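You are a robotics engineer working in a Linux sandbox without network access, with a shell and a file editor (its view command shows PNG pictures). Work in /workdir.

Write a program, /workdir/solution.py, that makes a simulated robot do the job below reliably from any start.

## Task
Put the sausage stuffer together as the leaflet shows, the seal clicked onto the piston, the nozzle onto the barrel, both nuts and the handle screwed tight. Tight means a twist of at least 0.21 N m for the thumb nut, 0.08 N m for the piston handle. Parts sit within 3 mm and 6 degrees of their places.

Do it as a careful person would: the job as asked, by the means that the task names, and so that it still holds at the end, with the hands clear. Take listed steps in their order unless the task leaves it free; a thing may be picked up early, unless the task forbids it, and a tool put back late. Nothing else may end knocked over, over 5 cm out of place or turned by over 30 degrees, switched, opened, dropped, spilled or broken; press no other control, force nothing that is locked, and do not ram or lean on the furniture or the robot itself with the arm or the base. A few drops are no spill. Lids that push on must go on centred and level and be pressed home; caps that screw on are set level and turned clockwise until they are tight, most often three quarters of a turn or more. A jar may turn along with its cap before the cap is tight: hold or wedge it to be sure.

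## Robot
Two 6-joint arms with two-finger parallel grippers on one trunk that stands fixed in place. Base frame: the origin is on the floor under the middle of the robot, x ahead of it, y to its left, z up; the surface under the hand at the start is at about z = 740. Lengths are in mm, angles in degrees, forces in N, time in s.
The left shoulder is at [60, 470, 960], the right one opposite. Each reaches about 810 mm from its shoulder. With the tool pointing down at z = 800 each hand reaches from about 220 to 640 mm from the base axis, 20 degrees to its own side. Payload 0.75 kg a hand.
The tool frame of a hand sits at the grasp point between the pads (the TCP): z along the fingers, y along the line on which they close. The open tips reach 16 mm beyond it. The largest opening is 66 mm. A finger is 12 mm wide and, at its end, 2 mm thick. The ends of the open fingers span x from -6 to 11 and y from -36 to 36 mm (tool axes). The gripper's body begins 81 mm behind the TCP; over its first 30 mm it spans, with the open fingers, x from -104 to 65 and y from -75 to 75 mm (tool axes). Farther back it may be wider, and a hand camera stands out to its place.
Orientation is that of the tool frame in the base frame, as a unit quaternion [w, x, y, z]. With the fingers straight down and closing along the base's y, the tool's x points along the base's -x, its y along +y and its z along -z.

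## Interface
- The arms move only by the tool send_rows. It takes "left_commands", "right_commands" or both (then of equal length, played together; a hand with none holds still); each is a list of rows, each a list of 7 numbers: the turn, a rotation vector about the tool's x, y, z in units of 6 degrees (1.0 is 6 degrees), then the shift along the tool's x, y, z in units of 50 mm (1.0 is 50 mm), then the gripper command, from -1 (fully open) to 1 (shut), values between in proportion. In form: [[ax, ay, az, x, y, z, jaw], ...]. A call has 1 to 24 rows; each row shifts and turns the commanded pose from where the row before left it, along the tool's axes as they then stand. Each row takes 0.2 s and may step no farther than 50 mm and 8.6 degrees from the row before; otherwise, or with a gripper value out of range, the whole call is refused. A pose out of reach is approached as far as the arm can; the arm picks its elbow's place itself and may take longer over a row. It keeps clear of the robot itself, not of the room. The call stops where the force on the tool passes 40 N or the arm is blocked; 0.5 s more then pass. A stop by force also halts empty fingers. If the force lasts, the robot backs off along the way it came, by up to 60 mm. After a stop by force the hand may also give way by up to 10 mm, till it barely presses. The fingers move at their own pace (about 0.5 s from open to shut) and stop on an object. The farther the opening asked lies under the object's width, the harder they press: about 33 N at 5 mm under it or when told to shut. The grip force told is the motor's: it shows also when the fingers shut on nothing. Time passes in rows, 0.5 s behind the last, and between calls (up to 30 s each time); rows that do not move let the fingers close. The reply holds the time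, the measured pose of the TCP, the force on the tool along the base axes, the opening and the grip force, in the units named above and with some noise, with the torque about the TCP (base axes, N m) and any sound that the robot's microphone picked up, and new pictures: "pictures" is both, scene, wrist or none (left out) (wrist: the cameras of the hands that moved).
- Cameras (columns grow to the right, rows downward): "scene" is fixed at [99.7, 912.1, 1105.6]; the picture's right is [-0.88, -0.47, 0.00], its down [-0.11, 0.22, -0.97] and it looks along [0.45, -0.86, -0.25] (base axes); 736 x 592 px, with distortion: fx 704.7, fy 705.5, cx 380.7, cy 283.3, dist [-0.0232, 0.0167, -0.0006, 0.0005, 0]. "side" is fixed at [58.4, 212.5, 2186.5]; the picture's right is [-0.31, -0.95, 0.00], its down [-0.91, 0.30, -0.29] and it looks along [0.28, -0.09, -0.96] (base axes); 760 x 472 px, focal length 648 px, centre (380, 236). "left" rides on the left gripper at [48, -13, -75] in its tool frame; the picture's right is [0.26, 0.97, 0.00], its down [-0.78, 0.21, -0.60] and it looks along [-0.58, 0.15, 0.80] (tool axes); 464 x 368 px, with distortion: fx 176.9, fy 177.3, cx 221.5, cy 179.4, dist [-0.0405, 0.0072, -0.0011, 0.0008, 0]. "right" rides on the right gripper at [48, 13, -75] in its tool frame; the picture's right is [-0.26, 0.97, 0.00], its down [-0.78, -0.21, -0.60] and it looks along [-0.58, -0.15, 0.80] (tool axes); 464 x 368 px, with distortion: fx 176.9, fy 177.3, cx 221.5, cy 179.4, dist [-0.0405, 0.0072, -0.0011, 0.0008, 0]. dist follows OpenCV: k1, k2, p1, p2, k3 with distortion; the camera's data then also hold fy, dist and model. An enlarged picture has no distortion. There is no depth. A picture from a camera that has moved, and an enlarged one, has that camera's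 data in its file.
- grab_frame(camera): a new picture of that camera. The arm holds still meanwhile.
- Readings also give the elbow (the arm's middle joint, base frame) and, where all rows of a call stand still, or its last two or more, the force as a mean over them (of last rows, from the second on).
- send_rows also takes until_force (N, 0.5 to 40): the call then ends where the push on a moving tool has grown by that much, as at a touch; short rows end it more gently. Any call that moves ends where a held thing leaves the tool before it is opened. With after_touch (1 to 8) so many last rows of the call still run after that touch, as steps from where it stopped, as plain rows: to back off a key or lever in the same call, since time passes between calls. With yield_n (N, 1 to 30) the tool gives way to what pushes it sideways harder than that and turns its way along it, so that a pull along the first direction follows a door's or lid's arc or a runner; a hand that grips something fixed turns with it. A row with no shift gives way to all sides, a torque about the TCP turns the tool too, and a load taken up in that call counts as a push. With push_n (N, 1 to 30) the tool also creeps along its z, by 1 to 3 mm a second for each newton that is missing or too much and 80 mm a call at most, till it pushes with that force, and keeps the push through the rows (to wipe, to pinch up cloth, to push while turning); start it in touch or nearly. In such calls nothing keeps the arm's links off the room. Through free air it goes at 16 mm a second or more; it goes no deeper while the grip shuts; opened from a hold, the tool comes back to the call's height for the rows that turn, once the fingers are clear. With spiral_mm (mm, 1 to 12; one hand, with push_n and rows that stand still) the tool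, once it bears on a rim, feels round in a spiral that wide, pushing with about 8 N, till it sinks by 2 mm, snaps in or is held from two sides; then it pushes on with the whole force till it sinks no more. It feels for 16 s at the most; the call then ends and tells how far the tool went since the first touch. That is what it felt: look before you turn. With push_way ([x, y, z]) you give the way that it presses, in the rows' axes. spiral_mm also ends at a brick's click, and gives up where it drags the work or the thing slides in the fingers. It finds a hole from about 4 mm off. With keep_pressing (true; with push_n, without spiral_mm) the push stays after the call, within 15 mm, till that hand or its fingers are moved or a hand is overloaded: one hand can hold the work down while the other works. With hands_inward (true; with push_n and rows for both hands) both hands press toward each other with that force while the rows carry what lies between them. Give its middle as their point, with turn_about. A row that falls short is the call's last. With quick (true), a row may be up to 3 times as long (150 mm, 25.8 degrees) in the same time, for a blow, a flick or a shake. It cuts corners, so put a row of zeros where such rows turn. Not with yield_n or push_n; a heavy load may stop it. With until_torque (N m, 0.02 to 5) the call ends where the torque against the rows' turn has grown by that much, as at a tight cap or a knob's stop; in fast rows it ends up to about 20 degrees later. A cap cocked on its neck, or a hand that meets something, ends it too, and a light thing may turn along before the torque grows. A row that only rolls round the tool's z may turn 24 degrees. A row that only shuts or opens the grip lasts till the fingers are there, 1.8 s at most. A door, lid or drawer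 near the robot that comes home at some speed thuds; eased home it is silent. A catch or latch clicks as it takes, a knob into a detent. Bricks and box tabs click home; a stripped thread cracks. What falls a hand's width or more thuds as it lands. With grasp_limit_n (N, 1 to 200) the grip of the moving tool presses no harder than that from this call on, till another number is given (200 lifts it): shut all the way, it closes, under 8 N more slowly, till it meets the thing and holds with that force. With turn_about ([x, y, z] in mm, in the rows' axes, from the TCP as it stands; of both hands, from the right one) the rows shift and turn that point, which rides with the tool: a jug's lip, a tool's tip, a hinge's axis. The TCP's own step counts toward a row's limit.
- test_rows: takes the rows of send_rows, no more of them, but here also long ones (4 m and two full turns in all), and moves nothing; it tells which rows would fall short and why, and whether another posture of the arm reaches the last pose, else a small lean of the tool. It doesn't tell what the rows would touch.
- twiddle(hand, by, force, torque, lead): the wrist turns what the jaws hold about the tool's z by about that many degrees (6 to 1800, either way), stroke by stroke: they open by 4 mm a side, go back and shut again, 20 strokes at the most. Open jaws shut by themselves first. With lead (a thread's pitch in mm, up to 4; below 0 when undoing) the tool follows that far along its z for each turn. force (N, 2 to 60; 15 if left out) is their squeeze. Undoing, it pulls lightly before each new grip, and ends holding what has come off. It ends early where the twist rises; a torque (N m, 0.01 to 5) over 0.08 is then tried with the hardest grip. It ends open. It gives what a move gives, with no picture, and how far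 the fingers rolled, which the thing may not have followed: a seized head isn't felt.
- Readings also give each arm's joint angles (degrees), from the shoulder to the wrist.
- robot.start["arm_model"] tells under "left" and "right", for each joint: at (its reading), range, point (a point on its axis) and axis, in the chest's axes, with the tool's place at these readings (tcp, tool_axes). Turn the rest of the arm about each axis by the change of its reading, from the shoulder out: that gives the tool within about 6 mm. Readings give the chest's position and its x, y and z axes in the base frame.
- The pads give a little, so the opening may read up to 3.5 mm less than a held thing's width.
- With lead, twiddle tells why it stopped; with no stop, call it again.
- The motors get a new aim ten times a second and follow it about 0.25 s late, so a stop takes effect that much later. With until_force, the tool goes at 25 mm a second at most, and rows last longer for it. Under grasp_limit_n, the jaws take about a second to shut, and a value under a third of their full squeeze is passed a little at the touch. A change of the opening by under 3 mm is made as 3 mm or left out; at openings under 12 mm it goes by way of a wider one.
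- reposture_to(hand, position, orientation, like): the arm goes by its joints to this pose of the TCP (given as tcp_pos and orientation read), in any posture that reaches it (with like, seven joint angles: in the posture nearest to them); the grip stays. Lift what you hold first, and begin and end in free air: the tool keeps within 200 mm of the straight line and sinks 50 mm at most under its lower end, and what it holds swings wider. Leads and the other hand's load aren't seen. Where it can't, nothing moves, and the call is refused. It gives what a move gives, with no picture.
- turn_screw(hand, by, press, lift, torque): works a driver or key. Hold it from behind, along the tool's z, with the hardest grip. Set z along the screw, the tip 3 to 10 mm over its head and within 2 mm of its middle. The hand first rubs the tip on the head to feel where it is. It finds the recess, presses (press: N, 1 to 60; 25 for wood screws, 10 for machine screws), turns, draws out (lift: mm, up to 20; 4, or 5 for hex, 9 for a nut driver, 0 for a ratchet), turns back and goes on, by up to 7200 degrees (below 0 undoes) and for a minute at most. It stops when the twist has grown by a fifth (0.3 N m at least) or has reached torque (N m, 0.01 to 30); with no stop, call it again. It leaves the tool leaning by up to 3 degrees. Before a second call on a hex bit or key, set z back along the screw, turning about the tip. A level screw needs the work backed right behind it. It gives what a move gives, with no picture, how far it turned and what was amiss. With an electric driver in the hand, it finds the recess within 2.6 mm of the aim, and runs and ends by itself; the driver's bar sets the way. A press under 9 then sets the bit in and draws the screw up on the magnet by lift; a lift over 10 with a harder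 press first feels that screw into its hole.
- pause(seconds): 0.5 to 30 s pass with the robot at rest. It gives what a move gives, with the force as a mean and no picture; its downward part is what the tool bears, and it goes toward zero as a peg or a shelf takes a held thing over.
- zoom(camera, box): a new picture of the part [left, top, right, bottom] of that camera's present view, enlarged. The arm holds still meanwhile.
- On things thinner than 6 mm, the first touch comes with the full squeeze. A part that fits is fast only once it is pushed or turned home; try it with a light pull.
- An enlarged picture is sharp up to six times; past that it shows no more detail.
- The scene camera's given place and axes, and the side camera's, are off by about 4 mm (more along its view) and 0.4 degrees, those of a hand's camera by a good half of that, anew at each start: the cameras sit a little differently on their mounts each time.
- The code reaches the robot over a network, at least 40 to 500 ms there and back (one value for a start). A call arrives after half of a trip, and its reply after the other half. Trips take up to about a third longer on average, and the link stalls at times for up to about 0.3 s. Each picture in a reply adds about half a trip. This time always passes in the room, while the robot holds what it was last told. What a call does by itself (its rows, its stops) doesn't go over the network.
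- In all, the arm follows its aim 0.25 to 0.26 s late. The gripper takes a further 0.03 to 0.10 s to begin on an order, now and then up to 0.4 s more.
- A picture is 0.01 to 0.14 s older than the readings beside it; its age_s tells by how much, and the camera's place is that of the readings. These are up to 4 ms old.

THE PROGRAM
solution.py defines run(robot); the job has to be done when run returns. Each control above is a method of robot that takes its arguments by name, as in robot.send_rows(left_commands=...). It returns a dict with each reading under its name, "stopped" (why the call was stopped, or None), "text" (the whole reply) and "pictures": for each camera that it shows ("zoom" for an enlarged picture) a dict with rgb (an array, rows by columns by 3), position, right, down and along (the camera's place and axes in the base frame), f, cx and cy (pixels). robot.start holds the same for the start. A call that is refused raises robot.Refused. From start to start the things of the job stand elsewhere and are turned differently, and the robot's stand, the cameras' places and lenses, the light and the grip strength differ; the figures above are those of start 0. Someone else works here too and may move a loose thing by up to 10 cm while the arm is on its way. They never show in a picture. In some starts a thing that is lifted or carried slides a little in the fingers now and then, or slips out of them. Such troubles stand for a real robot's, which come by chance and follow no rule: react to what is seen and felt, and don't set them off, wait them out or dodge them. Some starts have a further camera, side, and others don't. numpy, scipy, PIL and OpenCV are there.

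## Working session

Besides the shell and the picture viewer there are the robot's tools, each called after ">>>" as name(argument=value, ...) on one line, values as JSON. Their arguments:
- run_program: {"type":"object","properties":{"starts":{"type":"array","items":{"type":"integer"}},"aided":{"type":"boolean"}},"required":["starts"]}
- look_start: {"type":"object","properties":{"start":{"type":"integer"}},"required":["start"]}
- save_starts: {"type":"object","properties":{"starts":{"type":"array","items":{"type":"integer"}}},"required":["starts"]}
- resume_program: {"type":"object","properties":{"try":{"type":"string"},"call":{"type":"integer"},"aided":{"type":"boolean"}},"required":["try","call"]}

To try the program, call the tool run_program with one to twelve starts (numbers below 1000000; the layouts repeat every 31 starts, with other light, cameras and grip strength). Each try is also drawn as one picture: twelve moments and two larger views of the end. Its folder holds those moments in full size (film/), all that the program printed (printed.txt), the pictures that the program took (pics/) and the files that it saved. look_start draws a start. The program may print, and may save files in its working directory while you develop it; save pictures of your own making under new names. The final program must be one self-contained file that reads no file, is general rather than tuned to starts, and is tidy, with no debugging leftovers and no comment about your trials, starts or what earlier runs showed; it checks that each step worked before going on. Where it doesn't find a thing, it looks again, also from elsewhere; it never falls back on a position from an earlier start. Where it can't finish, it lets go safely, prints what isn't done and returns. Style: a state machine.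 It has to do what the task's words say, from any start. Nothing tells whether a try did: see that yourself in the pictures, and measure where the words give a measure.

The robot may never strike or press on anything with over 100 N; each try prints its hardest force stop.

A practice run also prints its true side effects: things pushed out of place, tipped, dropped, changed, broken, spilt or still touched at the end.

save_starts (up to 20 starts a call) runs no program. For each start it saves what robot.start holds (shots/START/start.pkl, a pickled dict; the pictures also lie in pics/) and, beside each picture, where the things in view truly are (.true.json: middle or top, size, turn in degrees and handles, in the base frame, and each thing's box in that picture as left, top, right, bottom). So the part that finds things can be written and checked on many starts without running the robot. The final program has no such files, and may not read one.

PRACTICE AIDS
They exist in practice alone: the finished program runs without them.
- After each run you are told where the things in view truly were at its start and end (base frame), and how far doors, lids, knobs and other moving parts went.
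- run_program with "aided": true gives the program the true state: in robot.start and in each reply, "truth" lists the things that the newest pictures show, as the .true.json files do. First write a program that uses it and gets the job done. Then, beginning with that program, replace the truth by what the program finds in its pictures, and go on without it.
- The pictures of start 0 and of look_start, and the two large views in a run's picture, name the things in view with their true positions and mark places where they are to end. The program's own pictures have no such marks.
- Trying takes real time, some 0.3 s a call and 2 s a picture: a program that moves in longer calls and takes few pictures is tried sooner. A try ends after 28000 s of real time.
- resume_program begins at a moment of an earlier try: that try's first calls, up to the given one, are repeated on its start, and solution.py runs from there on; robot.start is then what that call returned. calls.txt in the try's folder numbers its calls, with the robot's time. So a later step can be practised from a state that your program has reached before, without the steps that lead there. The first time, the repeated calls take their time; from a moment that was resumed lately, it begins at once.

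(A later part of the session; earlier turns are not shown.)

```bash
cd /workdir && cat src/world.py src/room.py src/plan.py
```

```text
from see import *

# ------------------------------------------------------------- world model

CAMERA_MOUNT = {"left": frame((47.7, -12.6, -75), turn((-31.16, -24.0, 72.47))),
                "right": frame((47.7, 12.6, -75), turn((-25.66, -33.4, 100.8)))}
MID_POSTURE = np.array([40.0, 20.0, 85.0, 0.0, 70.0, 0.0])
DRIFT = np.array([0.04, 0.04, 0.06, 0.1, 0.1, 0.1])
# An arm's errors: joint offsets, their slopes, their local drift, the shoulder's pose, two link lengths.
OFFSET, SLOPE, LOCAL, ROOT, LINKS = slice(0, 6), slice(6, 12), slice(12, 18), slice(18, 24), slice(24, 26)
ARM_SIGMA = np.r_[1.2, 1, 1, 3.5, 2.5, 2.5, 0.3, 0.4, 0.4, 0.3, 0.3, 0.1, DRIFT, 4, 4, 3, 0.6, 0.6, 0.01, 1.5, 1.5]
EXACT = (0.01,) * 6


class World:
    """A Kalman filter over a tree of frames: the arms' errors, the cameras and the parts."""

    def __init__(self):
        self.P = np.diag(np.tile(ARM_SIGMA, 2) ** 2)
        self.errors = {hand: np.zeros(len(ARM_SIGMA)) for hand in SIDE}
        self.slots = {hand + " wrist": slice(k * len(ARM_SIGMA), (k + 1) * len(ARM_SIGMA))
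                      for k, hand in enumerate(SIDE)}
        self.joints, self.openings = {}, {}
        self.parents, self.locals, self.parts = {}, {}, []
        for hand in SIDE:
            self.put(hand, np.eye(4), (0.4, 0.4, 0.7, 0.1, 0.1, 0.1), hand + " wrist")
            self.put(hand + " camera", CAMERA_MOUNT[hand], (2, 2, 4, 0.25, 0.25, 0.25), hand + " wrist")

    def put(self, name, local, sigmas, parent=None):
        """Set a frame anew, with the uncertainty `sigmas` in its own axes."""
        if name not in self.slots:
            self.slots[name] = slice(len(self.P), len(self.P) + 6)
            self.P = np.pad(self.P, (0, 6))
        if kind_of(name) in MESH and name not in self.parts:
            self.parts.append(name)
        self.parents[name], self.locals[name] = parent, local
        self.P[self.slots[name]] = self.P[:, self.slots[name]] = 0
        self.loosen(name, sigmas)

    def loosen(self, name, sigmas, pivot=np.eye(4)):
        """A frame may have moved by `sigmas`, about the frame `pivot` fixed in it."""
        A = carry(inv(pivot))
        self.P[self.slots[name], self.slots[name]] += A @ np.diag(np.square(sigmas)) @ A.T

    def attach(self, name, parent):
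        """From now on the frame moves with another one (None: with the table)."""
        self.locals[name], J = self.relative(name, parent)
        self.parents[name] = parent
        F = np.eye(len(self.P))
        F[self.slots[name]] = J
        self.P = F @ self.P @ F.T

    def move_joints(self, hand, q):
        if hand in self.joints:
            keep = math.exp(-0.5 * np.linalg.norm((q - self.joints[hand]) * [1, 1, 1, 0.5, 0.5, 0.3]) / 20)
            k = self.slots[hand + " wrist"].start + np.arange(LOCAL.start, LOCAL.stop)
            self.errors[hand][LOCAL] *= keep
            self.P[k] *= keep
            self.P[:, k] *= keep
            self.P[k, k] += (1 - keep ** 2) * DRIFT ** 2
        self.joints[hand] = q

    def wrist(self, hand, q, with_jacobian=False):
        """Where the tool frame truly is when the joints read q."""
        e, spread = self.errors[hand], (q - MID_POSTURE) / 60
        tool, points, axes = chain(hand, q + e[OFFSET] + e[SLOPE] * spread + e[LOCAL])
        links, root = unit(np.diff(points[1:4], axis=0)), frame(shoulder(hand))
        T = root @ twist(e[ROOT]) @ inv(root) @ frame(e[LINKS] @ links) @ tool
        if not with_jacobian:
            return T
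        Rt = tool[:3, :3].T
        joints = np.vstack([Rt @ np.radians(cross(axes, tool[:3, 3] - points)).T, Rt @ axes.T])
        return T, np.c_[joints, joints * spread, joints, carry(inv(root) @ tool), np.r_[Rt @ links.T, np.zeros((3, 2))]]

    def tool(self, hand, q):
        return self.wrist(hand, q) @ self.locals[hand]

    def solve(self, hand, T, near):
        """The joint readings near `near` at which the fingers truly have the pose T, or None."""
        q = near
        for _ in range(3):
            q = inverse(hand, T @ inv(self.tool(hand, q)) @ forward(hand, q), q)
            if q is None:
                break
        return q

    def pose(self, name):
        if name is None:
            return np.eye(4)
        if name.endswith("wrist"):
            return self.wrist(name.split()[0], self.joints[name.split()[0]])
        return self.pose(self.parents[name]) @ self.locals[name]

    def locate(self, name):
        """A frame's pose, and its twist for a change of the state."""
        J = np.zeros((6, len(self.P)))
        if name is None:
            return np.eye(4), J
        if name.endswith("wrist"):
            T, J[:, self.slots[name]] = self.wrist(name.split()[0], self.joints[name.split()[0]], True)
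            return T, J
        T, J = self.locate(self.parents[name])
        J = carry(self.locals[name]) @ J
        J[:, self.slots[name]] += np.eye(6)
        return T @ self.locals[name], J

    def relative(self, name, other):
        (T, J), (S, K) = self.locate(name), self.locate(other)
        L = inv(S) @ T
        return L, J - carry(L) @ K

    def doubt(self, name, other=None, pivot=np.eye(4)):
        """The uncertainty of one frame (at `pivot`) against another."""
        J = carry(pivot) @ self.relative(name, other)[1]
        return np.sqrt(np.diag(J @ self.P @ J.T))

    def nudge(self, dx):
        for name, slot in self.slots.items():
            if name.endswith("wrist"):
                self.errors[name.split()[0]] += dx[slot]
            else:
                self.locals[name] = self.locals[name] @ twist(dx[slot])

    def update(self, name, other, measured, information, gradient=np.zeros(6), noise=np.zeros((6, 6))):
        """Take in a measured pose of one frame in another."""
        applied = np.zeros(len(self.P))
        for _ in range(3):
            T, J = self.relative(name, other)
            gain = self.P @ J.T @ np.linalg.inv(np.eye(6) + information @ (J @ self.P @ J.T + noise))
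            dx = gain @ (information @ (untwist(inv(T) @ measured) + J @ applied) + gradient)
            self.nudge(dx - applied)
            applied = dx
        self.P = self.P - gain @ information @ J @ self.P
        self.P = (self.P + self.P.T) / 2

    def rests(self, name, height, other=None, sigmas=(0.2, 0.15)):
        """Take in that a part stands level, with its origin at that height in another frame."""
        T = self.relative(name, other)[0]
        level = frame((T[0, 3], T[1, 3], height)) @ rz(yaw_of(T))
        self.update(name, other, level, np.diag([0, 0, sigmas[0] ** -2, sigmas[1] ** -2, sigmas[1] ** -2, 0]))

    def rides_on(self, name, carrier):
        return name is not None and (name == carrier or self.rides_on(self.parents.get(name), carrier))

    def meshes(self, name):
        return fingers(self.openings[name]) if name in SIDE else [(MESH[kind_of(name)], np.eye(4))]

    def screens(self, camera, without):
        """Everything that may hide something, in the camera's frame."""
        back = inv(self.pose(camera))
        found = [(mesh, back @ self.pose(name) @ local) for name in self.parts + list(SIDE)
                 if name != without and kind_of(name) != "tray" for mesh, local in self.meshes(name)]
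        for hand in SIDE:
            if not camera.startswith(hand):
                points = chain(hand, self.joints[hand])[1]
                found.append((GRIPPER_MESH[hand], back @ self.pose(hand)))
                found += [(LINK_MESH, back @ frame(a, swing(UP, b - a))) for a, b in zip(points[1:3], points[2:4])]
        return found

    def expect(self, name, camera):
        """A thing's expected pose before a camera, its uncertainty, and the part of that due to the picture."""
        T, J = self.relative(name, camera)
        ray = T[:3, :3].T @ T[:3, 3]
        noise = np.diag(np.square([0.12, 0.12, 0.12, 0.1, 0.1, 0.1]))
        noise[:3, :3] += np.outer(ray, ray) * 0.006 ** 2
        return T, J @ self.P @ J.T + noise, noise

    def fit(self, picture, camera, name, start=None):
        T, covariance, _ = self.expect(name, camera)
        return Fit(picture, self.meshes(name), T, covariance, self.screens(camera, name), start)

    def accept(self, camera, name, fit):
        self.update(name, camera, fit.pose, fit.information, fit.gradient, self.expect(name, camera)[2])
from world import *

# --------------------------------------------------------------- clearance


def prism(hx, hy, r, z0, z1, T=np.eye(4), wall=1e6):
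    """A solid for distance tests: a rounded rectangle, hollow if `wall` is given, from z0 to z1."""
    return T @ shift(z=(z0 + z1) / 2), (hx, hy, r, wall, (z1 - z0) / 2)


def cylinder(r, z0, z1, T=np.eye(4), wall=1e6):
    return prism(r, r, r, z0, z1, T, wall)


def box(x0, x1, y0, y1, z0, z1):
    return prism((x1 - x0) / 2, (y1 - y0) / 2, 0, z0, z1, shift((x0 + x1) / 2, (y0 + y1) / 2))


def limb(a, b, r):
    return cylinder(r, -r / 2, np.linalg.norm(b - a) + r / 2, frame(a, swing(UP, b - a)))


SOLIDS = {
    "base": [prism(62.5, 100, 19.5, 0, PLATE), cylinder(47.2, PLATE, CUP_TOP, wall=6.4),
             *[cylinder(r, 0, z, shift(y=y)) for y in (POST_Y, -POST_Y) for r, z in ((8, POST_SHOULDER), (4, STUD_TOP))]],
    "barrel": [cylinder(40.5, 0, BARREL_TOP, wall=2.6), cylinder(12.5, 40, SPIGOT_X, shift(z=OUTLET_Z) @ ry(90))],
    "nozzle": [cylinder(15, 0, 30, ry(90)), cylinder(9, 30, 100, ry(90))],
    "piston": [cylinder(36, 0, FLANGE), cylinder(29, 0, HUB_TOP), cylinder(7.8, 0, ROD_TOP), cylinder(4, 0, PISTON_TOP)],
    "seal": [cylinder(36.5, 0, 12, wall=7.2)],
    "bridge": [prism(17, 93, 16.5, 0, BRIDGE_THICKNESS)],
    "nut": [cylinder(15.5, 0, 19)],
    "handle": [cylinder(13, 0, 30), cylinder(8.5, -50, 50, shift(z=20) @ ry(90))],
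    "tray": [prism(160, 140, 20, 0, 4), prism(160, 140, 20, 0, 10, wall=5)],
}
CRADLE = [box(17, 25, 55.5, 94.5, 4, 25), box(78, 86, 62.5, 87.5, 4, 25)]
ROBOT_STAND = box(-400, 180, -630, 630, 0, 830)


def gripper_body(hand):
    y = -12.6 * SIDE[hand]
    return [box(-23, 23, -76, 76, -101, -76), box(-38, 25, -22, 22, -145, -101), box(25, 65, y - 12, y + 12, -100, -76),
            prism(23.5, 24, 0, -14, 14, shift(-88, 0, -121) @ ry(27)), box(-72, -38, -22, 22, -140, -112)]


def skin(solids, spacing):
    """Points on the surface of solids."""
    points = []
    for T, (hx, hy, r, _, hz) in solids:
        corners = oblong(hx, hy, r, int(r * 1.6 / spacing) + 2)
        sides = zip(corners, np.roll(corners, -1, 0))
        ring = np.concatenate([np.linspace(a, b, int(np.ceil(np.linalg.norm(b - a) / spacing - 1e-6)), endpoint=False)
                               for a, b in sides])
        points += [apply(T, np.c_[ring, np.full(len(ring), z)]) for z in np.linspace(-hz, hz, int(2 * hz / spacing) + 2)]
    return np.concatenate(points)


def finger_points():
    z = np.r_[16, 12, 7, np.arange(0, -72, -8.0)]
    x0, x1, y0, y1 = (np.interp(z, FINGER[:, 0], FINGER[:, k]) for k in (1, 2, 3, 4))
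    x0, x1 = np.minimum(x0, TIP_X - 8), np.maximum(x1, TIP_X + 8)
    return np.concatenate([np.c_[x0 + s * (x1 - x0), y, z] for s in (0, 0.33, 0.67, 1) for y in (y0, y1)])


FINGER_POINTS = finger_points()
BODY_POINTS = {hand: skin(gripper_body(hand), 12) for hand in SIDE}
PART_POINTS = {kind: skin(solids, 12) for kind, solids in SOLIDS.items()}


class Room:
    """What one arm has to keep clear of, as the world model stands (or with parts at `poses`)."""

    def __init__(self, world, hand, poses=None, other_arm=True, without=()):
        self.world, self.hand = world, hand
        poses = {**{n: world.pose(n) for n in world.parts if not world.rides_on(n, hand)}, **(poses or {})}
        found = [("table", *box(-400, 1500, -1500, 1500, 0, TABLE)), ("robot", *ROBOT_STAND)]
        for name, T in poses.items():
            if name not in without:
                solids = SOLIDS[kind_of(name)] + (CRADLE if name == "left tray" else [])
                found += [(name, T @ local, size) for local, size in solids]
        if "left tray" in poses and "right tray" in poses:
            back = max(poses[name][0, 3] for name in ("left tray", "right tray")) + 170
            found.append(("clutter", *prism(300, 1500, 0, -100, 300, shift(back, 0, TABLE) @ ry(15) @ shift(300))))
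        if other_arm:
            other = OTHER[hand]
            T, points = world.pose(other), chain(other, world.joints[other])[1]
            half = world.openings[other] / 2
            solids = gripper_body(other) + [box(-28, 28, -half - 28, half + 28, -76, -25),
                                            box(-18, 16, -half - 20, half + 20, -25, 16)]
            found += [("arm", T @ local, size) for local, size in solids]
            found += [("arm", *limb(a, b, 45)) for a, b in zip(points[1:4], [*points[2:4], apply(T, (0, 0, -150))])]
        self.names = np.array([name for name, _, _ in found])
        self.back = np.array([inv(T)[:3] for _, T, _ in found], np.float32)
        self.sizes = np.array([size for _, _, size in found], np.float32)
        self.berth = np.select([self.names == "arm", self.names == "robot", self.names == "clutter"], [15, 12, 5], 0)

    def distances(self, points, which=slice(None)):
        X = self.back[which] @ np.r_[points.T, [np.ones(len(points))]].astype(np.float32)
        hx, hy, r, wall, hz = self.sizes[which].T[:, :, None]
        a, b = abs(X[:, 0]) - hx + r, abs(X[:, 1]) - hy + r
        flat = np.hypot(np.maximum(a, 0), np.maximum(b, 0)) + np.minimum(np.maximum(a, b), 0) - r
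        flat, up = np.maximum(flat, -flat - wall), abs(X[:, 2]) - hz
        inside = np.minimum(np.maximum(flat, up), 0)
        return np.hypot(np.maximum(flat, 0), np.maximum(up, 0)) + inside - self.berth[which, None]

    def nearest(self, points, ignore=(), within=40):
        """The least distance from the points to any solid."""
        middle = (points.min(0) + points.max(0)) / 2
        near = self.distances(middle[None])[:, 0] < np.linalg.norm(points - middle, axis=1).max() + within
        for name in ignore:
            near &= self.names != name
        return min(float(self.distances(points, near).min()), within) if near.any() else within

    def clearance(self, q, opening, load=(), gripped=(), mating=(), T=None):
        """Room to spare for the arm at q. `load` lists the carried parts with their poses in the hand;
        the fingers may touch the parts `gripped`, and the load the things `mating`."""
        T = self.world.tool(self.hand, q) if T is None else T
        joints = chain(self.hand, q)[1]
        arm = np.r_[np.linspace(joints[2], joints[3], 9), np.linspace(joints[3], apply(T, (0, 0, -150)), 3)]
        finger = FINGER_POINTS + [0, opening / 2, 0]
        carried = [name for name, _ in load]
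        return min(self.nearest(arm, carried, 80) - 40,
                   self.nearest(apply(T, BODY_POINTS[self.hand]), carried) - 2,
                   self.nearest(apply(T, np.r_[finger, finger * [1, -1, 1]]), [*carried, *gripped]),
                   *[self.nearest(apply(T @ local, PART_POINTS[kind_of(name)]), [*carried, *mating])
                     for name, local in load])
from room import *

# ---------------------------------------------------------------- planning


def posture(hand, T):
    """The joint angles for a tool frame if the arm works well there, else None."""
    q = inverse(hand, T)
    if q is None or not (-75 < q[0] < 125 and -75 < q[1] < 66 and 27 < q[2] < 160
                         and abs(q[3]) < 120 and 16 < q[4] < 118 and abs(q[5]) < 160):
        return None
    return q


def strain(q):
    """A cost that grows as a posture nears its limits."""
    over = np.array([(50 - q[2]) / 12, (q[2] - 135) / 20, (abs(q[3]) - 60) / 40, (40 - q[4]) / 14,
                     (q[4] - 100) / 10, (abs(q[5]) - 70) / 60])
    return float((np.maximum(over, 0) ** 2).sum())


def lifted(hand, q, rise):
    """The posture with the tool that much higher, drawn in towards the shoulder as far as needed."""
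    T = forward(hand, q)
    inward = heading(bearing(shoulder(hand) - T[:3, 3]))
    for back in range(0, 260, 20):
        high = inverse(hand, frame(rise * UP + back * inward) @ T, q)
        if high is not None and high[2] > min(q[2], 35) - 1:
            return high if high[4] < JOINT_HIGH[4] - 4 else None
    return None


def between(hand, a, b):
    """Postures from a to b, some 25 mm apart, with the tool's tilt changing evenly."""
    A, B = forward(hand, a), forward(hand, b)
    count = int(max(abs(b - a) / [3, 3, 4, 6, 6, 7])) + 1
    path = []
    for s in np.arange(1, count + 1) / count:
        q = a + s * (b - a)
        T = forward(hand, q)
        up = T[:3, :3] @ ((1 - s) * A[2, :3] + s * B[2, :3])
        level = inverse(hand, about(apply(T, (0, 0, -WRIST_TO_TCP)), swing(up, UP)) @ T, q)
        path.append((q, level))
    steps = np.diff([a] + [q if level is None else level for q, level in path], axis=0)
    even = all(level is not None and level[4] > 12 for _, level in path) and abs(steps).max() < 14
    return [level if even else q for q, level in path]


def route(room, start, goal, opening, load=(), margin=18.0):
    """A joint path that keeps clear of everything, or None."""
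    hand, seen = room.hand, {}

    def clearance(q):
        key = tuple(q.round(2))
        if key not in seen:
            seen[key] = room.clearance(q, opening, load)
        return seen[key]

    ends = [(forward(hand, q), min(clearance(q), margin)) for q in (start, goal)]

    def free(path):
        for q in sorted(path, key=lambda q: hash(q[1])):
            T = forward(hand, q)
            if clearance(q) < min(margin, *[spare - 2.5 + 0.15 * gap(T, E)[0] for E, spare in ends]):
                return False
        return True

    rises = (0, 40, 90, 150, 220, 300)
    firsts, lasts = ([(rise, high) for rise in rises for high in [lifted(hand, q, rise) if rise else q] if high is not None]
                     for q in (start, goal))
    firsts = [(rise, q) for rise, q in firsts if not rise or free(between(hand, start, q))]
    lasts = [(rise, q) for rise, q in lasts if not rise or free(between(hand, q, goal))]
    options = [(up + down, [a, b]) for up, a in firsts for down, b in lasts]
    for share in (0.5, 0.0, 1.0):
        for fold in (100, 135):
            via = start + share * (goal - start)
            via[1:5] = 65 - fold, fold, 0, 100
            options += [(cost + 600, [a, via, b]) for cost, (a, b) in options[:len(firsts) * len(lasts)]]
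    for _, vias in sorted(options, key=lambda option: option[0])[:90]:
        stops = [start, *vias, goal]
        legs = [between(hand, a, b) for a, b in zip(stops, stops[1:]) if a is not b]
        if all(free(leg) for leg in legs):
            return [q for leg in legs for q in leg]
    return None


def viewpoints(hand, target, ranges=(160, 230, 320)):
    """Postures from which the hand's camera sees a point."""
    home = bearing(shoulder(hand) - target)
    for distance in ranges:
        for side in range(-100, 101, 25):
            for height, lean in ((12, 35), (30, 15), (55, 0), (75, -15)):
                T = tool_frame((0, 0, 0), home + side - 10 * SIDE[hand], lean)
                eye = target + distance * (heading(home + side) * math.cos(math.radians(height))
                                           + UP * math.sin(math.radians(height)))
                q = posture(hand, frame(eye - (T @ CAMERA_MOUNT[hand])[:3, 3]) @ T)
                if q is not None and strain(q) < 3:
                    yield q


class Grasp:
    """A tool frame in a part's frame, the part's width there, and the opening on the way to it."""

    def __init__(self, pose, width, opening, cost=0.0):
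        self.pose, self.width, self.opening, self.cost = pose, width, opening, cost


def pinch(p, camera_side, lean=0.0, depth=0.0):
    """The tool frame whose pads meet at p, `depth` beyond the TCP."""
    return tool_frame(p, camera_side, lean) @ shift(-1.5 - 0.11 * depth, 0, -depth)


def nip(p, camera_side, lean):
    """The tool frame whose fingertips have their lowest corner at p."""
    return tool_frame(p, camera_side, lean) @ shift(-TIP_X - 8 * np.sign(lean), 0, -TIP_Z)


def barrel_grasps():
    return [Grasp(rz(around) @ pinch((39.5, 0, BARREL_TOP - 10), side, lean), 3, 26, (lean / 30) ** 2)
            for around in range(0, 360, 15) for side in (90, -90) for lean in (0, 15, 30, 45, -15, -30, -45)]


def nozzle_grasps():
    return [Grasp(rx(roll) @ pinch((47, 0, 0), side, sign * lean, 5), 18.5, 40,
                  (roll / 25) ** 2 + ((lean - 20) / 40) ** 2)
            for side, sign in ((0, 1), (180, -1)) for roll in (0, 15, -15, 30, -30) for lean in range(-15, 61, 15)]


def seal_grasps():
    return [Grasp(rz(around) @ nip((32.9, -2 * np.sign(side * lean), 5), side, lean), 7, 24)
            for around in range(0, 360, 20) for side in (90, -90) for lean in (54, -44)]


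def seal_presses():
    return [Grasp(nip((0, 0, 12), side, lean), 64, 64) for side in range(0, 360, 10) for lean in (54, -48)]


def piston_grasps():
    return [Grasp(pinch((0, 0, 160), side, lean, 3), 16, 40, (lean / 45) ** 2)
            for side in range(0, 360, 20) for lean in (0, 20, 40, 60, 75, -20, -40)]


def bridge_grasps():
    return [Grasp(nip((0, y, 2.5), side, lean), 34, 56, (lean / 25) ** 2 + (y / 20) ** 2)
            for y in (0, 20, -20) for side in (90, -90) for lean in (0, 15, 30, 45, -15, -30)]


def post_grasps(y):
    return [Grasp(pinch((0, y, 64), side, lean, 6), 16, 34) for side in range(0, 360, 15) for lean in (55, 68, -50)]


def nut_grasps():
    return [Grasp(tool_frame((0, 0, 20), side), 29, 48) for side in range(0, 360, 60)]


def handle_grasps():
    return [Grasp(tool_frame((0, 0, 25), side), 26, 46) for side in (0, 180)]


GRASPS = {"barrel": barrel_grasps(), "nozzle": nozzle_grasps(), "seal": seal_grasps(), "piston": piston_grasps(),
          "bridge": bridge_grasps(), "nut": nut_grasps(), "handle": handle_grasps()}
```

```bash
cd /workdir && cat src/arm.py src/rig.py src/hands.py
```

```text
from plan import *

# ------------------------------------------------------------- arm control

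JOINT_GRAIN = np.array([0.03, 0.04, 0.05, 0.1, 0.08, 0.15])
STIFFNESS = np.array([88.0, 220.0, 120.0, 56.0, 60.0, 20.0])


class Trouble(Exception):
    """A step did not go as planned."""


class NoWay(Trouble):
    """A move is out of reach or not clear; nothing has moved."""


def friction(q):
    """How far each aim has to lead its joint before it slides; the shoulder's grows with the reach."""
    reach = 306 * math.sin(math.radians(q[1] + 11)) + 300 * math.sin(math.radians(q[1] + q[2]))
    return np.array([0.3, 0.16 + 0.00105 * reach, 0.36, 0.1, 0.12, 0.22])


def read_pose(reply, hand):
    w, x, y, z = reply[hand + "_orientation"]
    return frame(reply[hand + "_tcp_pos"], Rotation.from_quat([x, y, z, w]).as_matrix())


class Arm:
    """One arm. Each joint sticks until its aim leads it by `sag`, give or take its friction (degrees)."""

    def __init__(self, rig, hand):
        self.rig, self.world, self.hand = rig, rig.world, hand
        start = rig.robot.start
        self.aim = read_pose(start, hand)
        self.camera_offset = start["pictures"][hand]["position"] - (self.aim @ CAMERA_MOUNT[hand])[:3, 3]
        self.sag = np.zeros(6)
        self.note(start)
        self.width = WIDEST

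    def note(self, reply):
        hand = self.hand
        angles = np.delete(reply[hand + "_joint angles"], 2)
        exact = inverse(hand, read_pose(reply, hand), angles)
        self.q = angles if exact is None or abs(exact - angles).max() > 1 else exact
        self.force = np.array(reply.get(hand + "_mean force", reply[hand + "_contact_force"]))
        self.torque = np.array(reply[hand + "_ft_torque"])
        self.opening = self.world.openings[hand] = reply[hand + "_opening"]
        self.world.move_joints(hand, self.q)

    def note_picture(self, picture):
        q = inverse(self.hand, frame(-self.camera_offset) @ picture.stated @ inv(CAMERA_MOUNT[self.hand]), self.q)
        if q is not None:
            self.world.move_joints(self.hand, q)

    @property
    def pose(self):
        return self.world.tool(self.hand, self.q)

    @property
    def load(self):
        return [(name, self.world.relative(name, self.hand)[0])
                for name in self.world.parts if self.world.rides_on(name, self.hand)]

    @property
    def lag(self):
        aimed = inverse(self.hand, self.aim, self.q)
        return self.sag if aimed is None else wrap(aimed - self.q)

    def lead(self, q, force, torque=(0, 0, 0)):
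        """How far the aims have to lead the joints for the tool to exert a force (N) and a torque (N m)."""
        J = jacobian(self.hand, q)
        return np.degrees(np.degrees(J[:3].T) @ force / 1000 + J[3:].T @ torque) / STIFFNESS

    def lose_aim(self):
        self.aim = forward(self.hand, self.q + self.sag - self.lead(self.q, self.force, self.torque))

    def rows(self, aims):
        """Rows that lead the aim through the given poses, none of them too long."""
        rows = []
        for goal in aims:
            start, (distance, angle) = self.aim, gap(self.aim, goal)
            rolling = distance < 0.01 and start[:3, 2] @ goal[:3, 2] > 1 - 1e-9
            count = int(max(distance / 48, angle / (23.9 if rolling else 8.3))) + 1
            for k in range(count):
                aim = blend(start, goal, (k + 1) / count)
                step = np.round(untwist(inv(self.aim) @ aim), 5)
                step[:5] *= not rolling
                rows.append([*(step[3:] / 6), *(step[:3] / 50), 1 - 2 * self.width / WIDEST])
                self.aim = self.aim @ twist(step)
        return [[float(x) for x in row] for row in rows]

    def play(self, aims, **options):
        """Send the aim through poses (as the motors read them). Returns whether all were played."""
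        rows = self.rows(aims)
        for k in range(0, len(rows), 24):
            reply = self.rig.call("send_rows", **{self.hand + "_commands": rows[k:k + 24]}, **options)
            halted = reply["stopped"] or "out of reach" in reply["text"]
            if "pose is now the measured one" in reply["text"]:
                self.aim = read_pose(reply, self.hand)
            elif halted or "push_n" in options:
                self.lose_aim()
            if halted:
                return False
        return True

    def follow(self, path, forces=None, rest=1, **options):
        """Lead the joints along a path, each aimed beyond its friction in the way that it has to go.
        `forces` are what the tool is to exert at each of its points."""
        before, reached, pulled, aims = self.q, self.q, np.zeros(6), []
        travel = abs(np.array(path) - before).max(0)
        for k, q in enumerate(path):
            moving = abs(q - reached) > JOINT_GRAIN
            pulled = np.where(moving, np.sign(q - reached), pulled)
            reached = np.where(moving, q, reached)
            lead = self.sag + pulled * friction(q) + (0 if forces is None else self.lead(q, forces[k]))
            aims.append(forward(self.hand, reached + lead))
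        done = self.play(aims + aims[-1:] * rest, **options)
        if done and forces is None:
            error = self.lag - self.sag
            sliding = (pulled != 0) & ((travel > 0.8) | ((self.q - before) * pulled > 0.05) | (error * pulled > friction(q)))
            error -= np.where(sliding, pulled * friction(q), np.clip(error, -friction(q), friction(q)))
            self.sag += (0.9 if travel.max() > 4 else 0.5) * error
        return done

    def solve(self, T, near=None):
        q = self.world.solve(self.hand, T, self.q if near is None else near)
        if q is None or (q < JOINT_LOW).any() or (q > JOINT_HIGH).any():
            raise NoWay(f"the {self.hand} arm can't reach")
        return q

    def line(self, goal, step, start=None):
        """The joint path that takes the fingers straight to a pose."""
        start, path = self.pose if start is None else start, [self.q]
        distance, angle = gap(start, goal)
        count = int(max(distance / step, angle / min(7, step / 2.5))) + 1
        for k in range(count):
            path.append(self.solve(blend(start, goal, (k + 1) / count), path[-1]))
        return path[1:]

    def glide(self, goal, step=12, **options):
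        path = self.line(goal, step)
        if len(path) > 1:
            path.insert(-1, 0.25 * path[-2] + 0.75 * path[-1])
        return self.follow(path, **options)

    def settle(self, goal, tolerance=0.6, point=(0, 0, 0), loose=(0, 0, 0), tries=7):
        """Bring a point of the hand to its place within the tolerance (mm); twice that along `loose`."""
        for k in range(tries):
            error = apply(goal, point) - apply(self.pose, point)
            axes = rz(bearing(goal[:3, 3] - shoulder(self.hand)))[:3, :3]
            judged = (error - 0.6 * (error @ loose) * np.array(loose)) @ axes
            if gap(self.pose, goal)[1] > 0.5 + 0.4 * tolerance:
                self.glide(goal)
            elif np.linalg.norm(judged) > tolerance * (1 + 0.6 * k / tries):
                self.glide(frame(axes @ np.where(abs(judged) > tolerance / 2, error @ axes, 0)) @ self.pose)
            else:
                break

    def push(self, goal, force=(0, 0, 0), step=4, rest=2, **options):
        """Go straight towards a pose that lies in touch with something, and press on by a force there."""
        path = self.line(goal, step)
        ramp = np.linspace(0, 1, int(np.linalg.norm(force) / 2.5) + 2)[1:]
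        forces = [np.zeros(3)] * (len(path) - 1) + [share * np.array(force) for share in ramp]
        return self.follow(path + path[-1:] * (len(ramp) - 1), forces, rest, **options)

    def travel(self, goal, opening=None):
        """Go to a pose of the fingers by a way that is clear."""
        room = Room(self.world, self.hand)
        self.width = self.width if opening is None else opening
        q = self.solve(goal, inverse(self.hand, goal))
        path = route(room, self.q, q, max(self.width, self.opening), self.load)
        if path is None:
            raise NoWay(f"no clear way for the {self.hand} arm")
        path = [self.q] + path
        path = [0.6 * path[0] + 0.4 * path[1], *path[1:-1], 0.3 * path[-2] + 0.7 * path[-1], path[-1]]
        if not self.follow(path):
            raise Trouble(f"the {self.hand} arm was stopped on its way: {self.rig.reply['stopped']}")

    def jaws(self, width, **options):
        self.width = float(np.clip(width, 0, WIDEST))
        self.play([self.aim], **options)

    def roll(self, angle, step=23.0, **options):
        """Turn the last joint alone: clockwise, seen from behind the fingers."""
        count = int(abs(angle) / step) + 1
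        return self.play([self.aim @ rz(angle * (k + 1) / count) for k in range(count)], **options)
from arm import *

# ----------------------------------------------------------------- looking


def lens_pixels(lens, points):
    """Where points before a camera appear in its own picture; not a number outside its view."""
    xy = points[:, :2] / np.maximum(points[:, 2:], 1e-3)
    square = (xy ** 2).sum(1, keepdims=True)
    k1, k2 = lens.get("dist", (0, 0))[:2]
    uv = [lens["cx"], lens["cy"]] + lens["f"] * xy * (1 + k1 * square + k2 * square ** 2)
    inside = (points[:, 2] > 10) & (square[:, 0] < 3.5) & (uv >= 0).all(1) & (uv <= lens["size"]).all(1)
    return np.where(inside[:, None], uv, np.nan)


def ball(middle, radius):
    return middle + radius * unit(np.indices((3, 3, 3)).reshape(3, -1).T - 0.999)


class Rig:
    """The robot with its two arms, its cameras and the world model."""

    def __init__(self, robot):
        self.robot, self.world, self.reply = robot, World(), robot.start
        self.arms = {hand: Arm(self, hand) for hand in SIDE}
        self.lenses = {}
        for name, data in robot.start["pictures"].items():
            self.lenses[name] = {**data, "rgb": None, "size": np.array(data["rgb"].shape[1::-1])}
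            if name not in SIDE:
                self.world.put(name + " camera", camera_frame(data), (4, 4, 8, 0.4, 0.4, 0.4))

    def call(self, control, **arguments):
        self.reply = getattr(self.robot, control)(**arguments)
        for arm in self.arms.values():
            arm.note(self.reply)
        return self.reply

    def points(self, name):
        if name in SIDE:
            tips = FINGER_POINTS[FINGER_POINTS[:, 2] > -36] + [0, self.world.openings[name] / 2, 0]
            return apply(self.world.pose(name), np.r_[tips, tips * [1, -1, 1]])
        return apply(self.world.pose(name), PART_POINTS[kind_of(name)])

    def frame_box(self, camera, points, margin=8.0):
        """The part of a camera's view that shows the points, or None if it shows none."""
        lens = self.lenses[camera]
        uv = lens_pixels(lens, apply(inv(self.world.pose(camera + " camera")), points))
        if np.isnan(uv).all():
            return None
        low, high, size = np.nanmin(uv, 0) - margin, np.nanmax(uv, 0) + margin, lens["size"]
        half = size / 2 * np.clip(((high - low) / size).max(), 1 / 6, 1)
        middle = np.clip((low + high) / 2, half, size - half)
        return [int(round(x)) for x in (*(middle - half), *(middle + half))]

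    def zoom(self, camera, box=None):
        box = box or [0, 0, *map(int, self.lenses[camera]["size"])]
        picture = Picture(self.robot.zoom(camera=camera, box=box)["pictures"]["zoom"])
        if camera in SIDE:
            self.arms[camera].note_picture(picture)
        return picture

    def read(self, picture, camera, names, least=0.4):
        """Fit things to a picture, and take in those that agree with it."""
        seen = {}
        for name in names:
            fit = self.world.fit(picture, camera + " camera", name)
            if fit.count >= 20 and fit.score > least and fit.surprise < 6:
                self.world.accept(camera + " camera", name, fit)
                seen[name] = fit
        return seen

    def look(self, camera, names, points=None):
        """Take an enlarged picture of things (or of given points on them) and correct the model by it."""
        points = np.concatenate([self.points(name) for name in names]) if points is None else points
        T, covariance, _ = self.world.expect(names[0], camera + " camera")
        middle = apply(inv(self.world.pose(names[0])), points.mean(0))
        A = carry(frame(middle))[:3]
        blur = math.sqrt(np.trace(A @ covariance @ A.T)) / max(np.linalg.norm(apply(T, middle)), 50)
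        box = self.frame_box(camera, points, 6 + 2 * blur * self.lenses[camera]["f"])
        return {} if box is None else self.read(self.zoom(camera, box), camera, names)

    def foresee(self, camera, names, points, watch):
        """The variances of `watch` (rows over the state) that a look would leave."""
        world, lens, P = self.world, self.lenses[camera], self.world.P
        box = self.frame_box(camera, points)
        if box is not None:
            scale = lens["size"][0] / (box[2] - box[0])
            view = Lens(lens["f"] * scale, (np.array([lens["cx"], lens["cy"]]) - box[:2]) * scale, lens["size"])
            for name in names:
                T, J = world.relative(name, camera + " camera")
                outline = Outline(view, world.meshes(name), T, world.screens(camera + " camera", name), spacing=12)
                if len(outline) >= 10:
                    G = outline.project(T)[2]
                    H, noise = G.T @ G, world.expect(name, camera + " camera")[2]
                    P = P - P @ J.T @ np.linalg.inv(np.eye(6) + H @ (J @ P @ J.T + noise)) @ H @ J @ P
        return np.einsum("ij,jk,ik->i", watch, P, watch)

    def best_view(self, hand, names, points, watch, tried=()):
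        """The clear posture from which a free hand's camera would tell most, and what it would leave."""
        arm, room = self.arms[hand], Room(self.world, hand)
        options = [q for q in viewpoints(hand, points.mean(0)) if all(abs(q - old).max() > 8 for old in tried)]
        kept, best = self.world.joints[hand], (np.inf, None)
        count = 0
        for k in RANDOM.permutation(len(options)):
            T = forward(hand, options[k])
            if count < 16 and room.clearance(options[k], arm.opening, arm.load, T=T) > 14:
                count += 1
                self.world.joints[hand] = self.world.solve(hand, T, options[k])
                if self.world.joints[hand] is not None:
                    left = self.foresee(hand, names, points, watch).sum()
                    best = min(best, (left, options[k]), key=lambda option: option[0])
        self.world.joints[hand] = kept
        return best

    def measure(self, name, other, pivot, needed, points=None, free=(), looks=4):
        """Look from the most telling sides until one frame is known against another within `needed`
        (at `pivot`). The hands `free` may move for it. Returns the things that were seen."""
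        world, seen, tried = self.world, set(), []
        names = [n for n in (other, name) if n not in SIDE and n is not None]
        points = np.concatenate([self.points(n) for n in names]) if points is None else points
        cameras = [camera for camera in self.lenses if camera != "side"]
        for _ in range(looks):
            if seen and (world.doubt(name, other, pivot) < needed).all():
                break
            watch = carry(pivot) @ world.relative(name, other)[1] / np.array(needed)[:, None]
            options = [(self.foresee(camera, names, points, watch).sum(), camera, None) for camera in cameras]
            if not options or min(options)[0] > 1.5:
                for hand in free:
                    left, q = self.best_view(hand, names, points, watch, tried)
                    options += [] if q is None else [(1.3 * left, hand, q)]
            if not options:
                break
            _, camera, q = min(options, key=lambda option: option[0])
            if q is not None:
                tried.append(q)
                try:
                    self.arms[camera].travel(forward(camera, q))
                except NoWay:
                    continue
            cameras = [c for c in cameras if c != camera]
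            seen |= set(self.look(camera, names, points))
        return seen
from rig import *

# ------------------------------------------------------------- taking hold

BACK_OFF = 45.0


class Hands(Rig):
    """Taking, carrying and letting go."""

    def park(self, hand):
        home = tool_frame((330, 400 * SIDE[hand], 1060), 180 - 12 * SIDE[hand])
        if gap(self.arms[hand].pose, home)[0] > 60:
            self.arms[hand].travel(home)

    def go(self, hand, goal, opening=None):
        """Travel to a pose, with the other arm out of the way if need be."""
        try:
            self.arms[hand].travel(goal, opening)
        except NoWay:
            self.park(OTHER[hand])
            self.arms[hand].travel(goal, opening)

    def choose(self, name, ways, hands=tuple(SIDE), mating=(), grasps=None):
        """The easiest hand, grasp and way for moving a part. A way is a list of poses the part has to take."""
        at, options = self.world.pose(name), []
        for hand in hands:
            for grasp in grasps or GRASPS[kind_of(name)]:
                taking = [posture(hand, T) for T in (at @ grasp.pose, at @ grasp.pose @ shift(z=-BACK_OFF))]
                if any(q is None for q in taking):
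                    continue
                for way in ways:
                    giving = [posture(hand, T @ grasp.pose) for T in way]
                    if all(q is not None for q in giving):
                        cost = grasp.cost + strain(taking[0]) + max([strain(q) for q in giving], default=0)
                        options.append((cost, hand, grasp, way, taking, giving))
        rooms = {hand: Room(self.world, hand, other_arm=False) for hand in hands}
        spare, best = {}, (np.inf,)
        for cost, hand, grasp, way, taking, giving in sorted(options, key=lambda option: option[0])[:400]:
            if cost > best[0]:
                break
            room, load = rooms[hand], [(name, inv(grasp.pose))]
            if (hand, grasp) not in spare:
                spare[hand, grasp] = min(room.clearance(q, grasp.opening, T=forward(hand, q))
                                         for q in taking)
            least = spare[hand, grasp]
            for q in giving:
                if least > 1:
                    least = min(least, room.clearance(q, grasp.opening, load, mating, [*mating, "table"], forward(hand, q)))
            if least > 1:
                best = min(best, (cost + (max(12 - least, 0) / 5) ** 2, hand, grasp, way), key=lambda option: option[0])
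        return best[1:] or None

    def take(self, hand, name, grasp):
        """Close the fingers on a part."""
        world, arm = self.world, self.arms[hand]
        self.go(hand, world.pose(name) @ grasp.pose @ shift(z=-BACK_OFF), grasp.opening)
        if name not in self.look(hand, [name]):
            raise Trouble(f"the {name} is not where it was")
        arm.glide(world.pose(name) @ grasp.pose @ shift(z=-28))
        arm.settle(world.pose(name) @ grasp.pose @ shift(z=-28), 1.5)
        self.look(hand, [name])
        goal = world.pose(name) @ grasp.pose
        arm.glide(goal, 7)
        arm.settle(goal, 0.8)
        arm.jaws(0)
        arm.jaws(0)
        if abs(arm.opening - grasp.width + 1) > 4:
            raise Trouble(f"the fingers did not close on the {name}")
        self.hold(hand, name, grasp)

    def hold(self, hand, name, grasp):
        held = self.world.relative(name, hand)[0]
        held = shift(y=-(held @ grasp.pose)[1, 3]) @ held
        self.world.put(name, held, EXACT, hand)
        self.world.loosen(name, (1.2, 0.8, 1.2, 3, 3, 3), inv(held))

    def let_go(self, hand, name, parent, opening):
        self.arms[hand].jaws(opening)
        self.world.attach(name, parent)
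```

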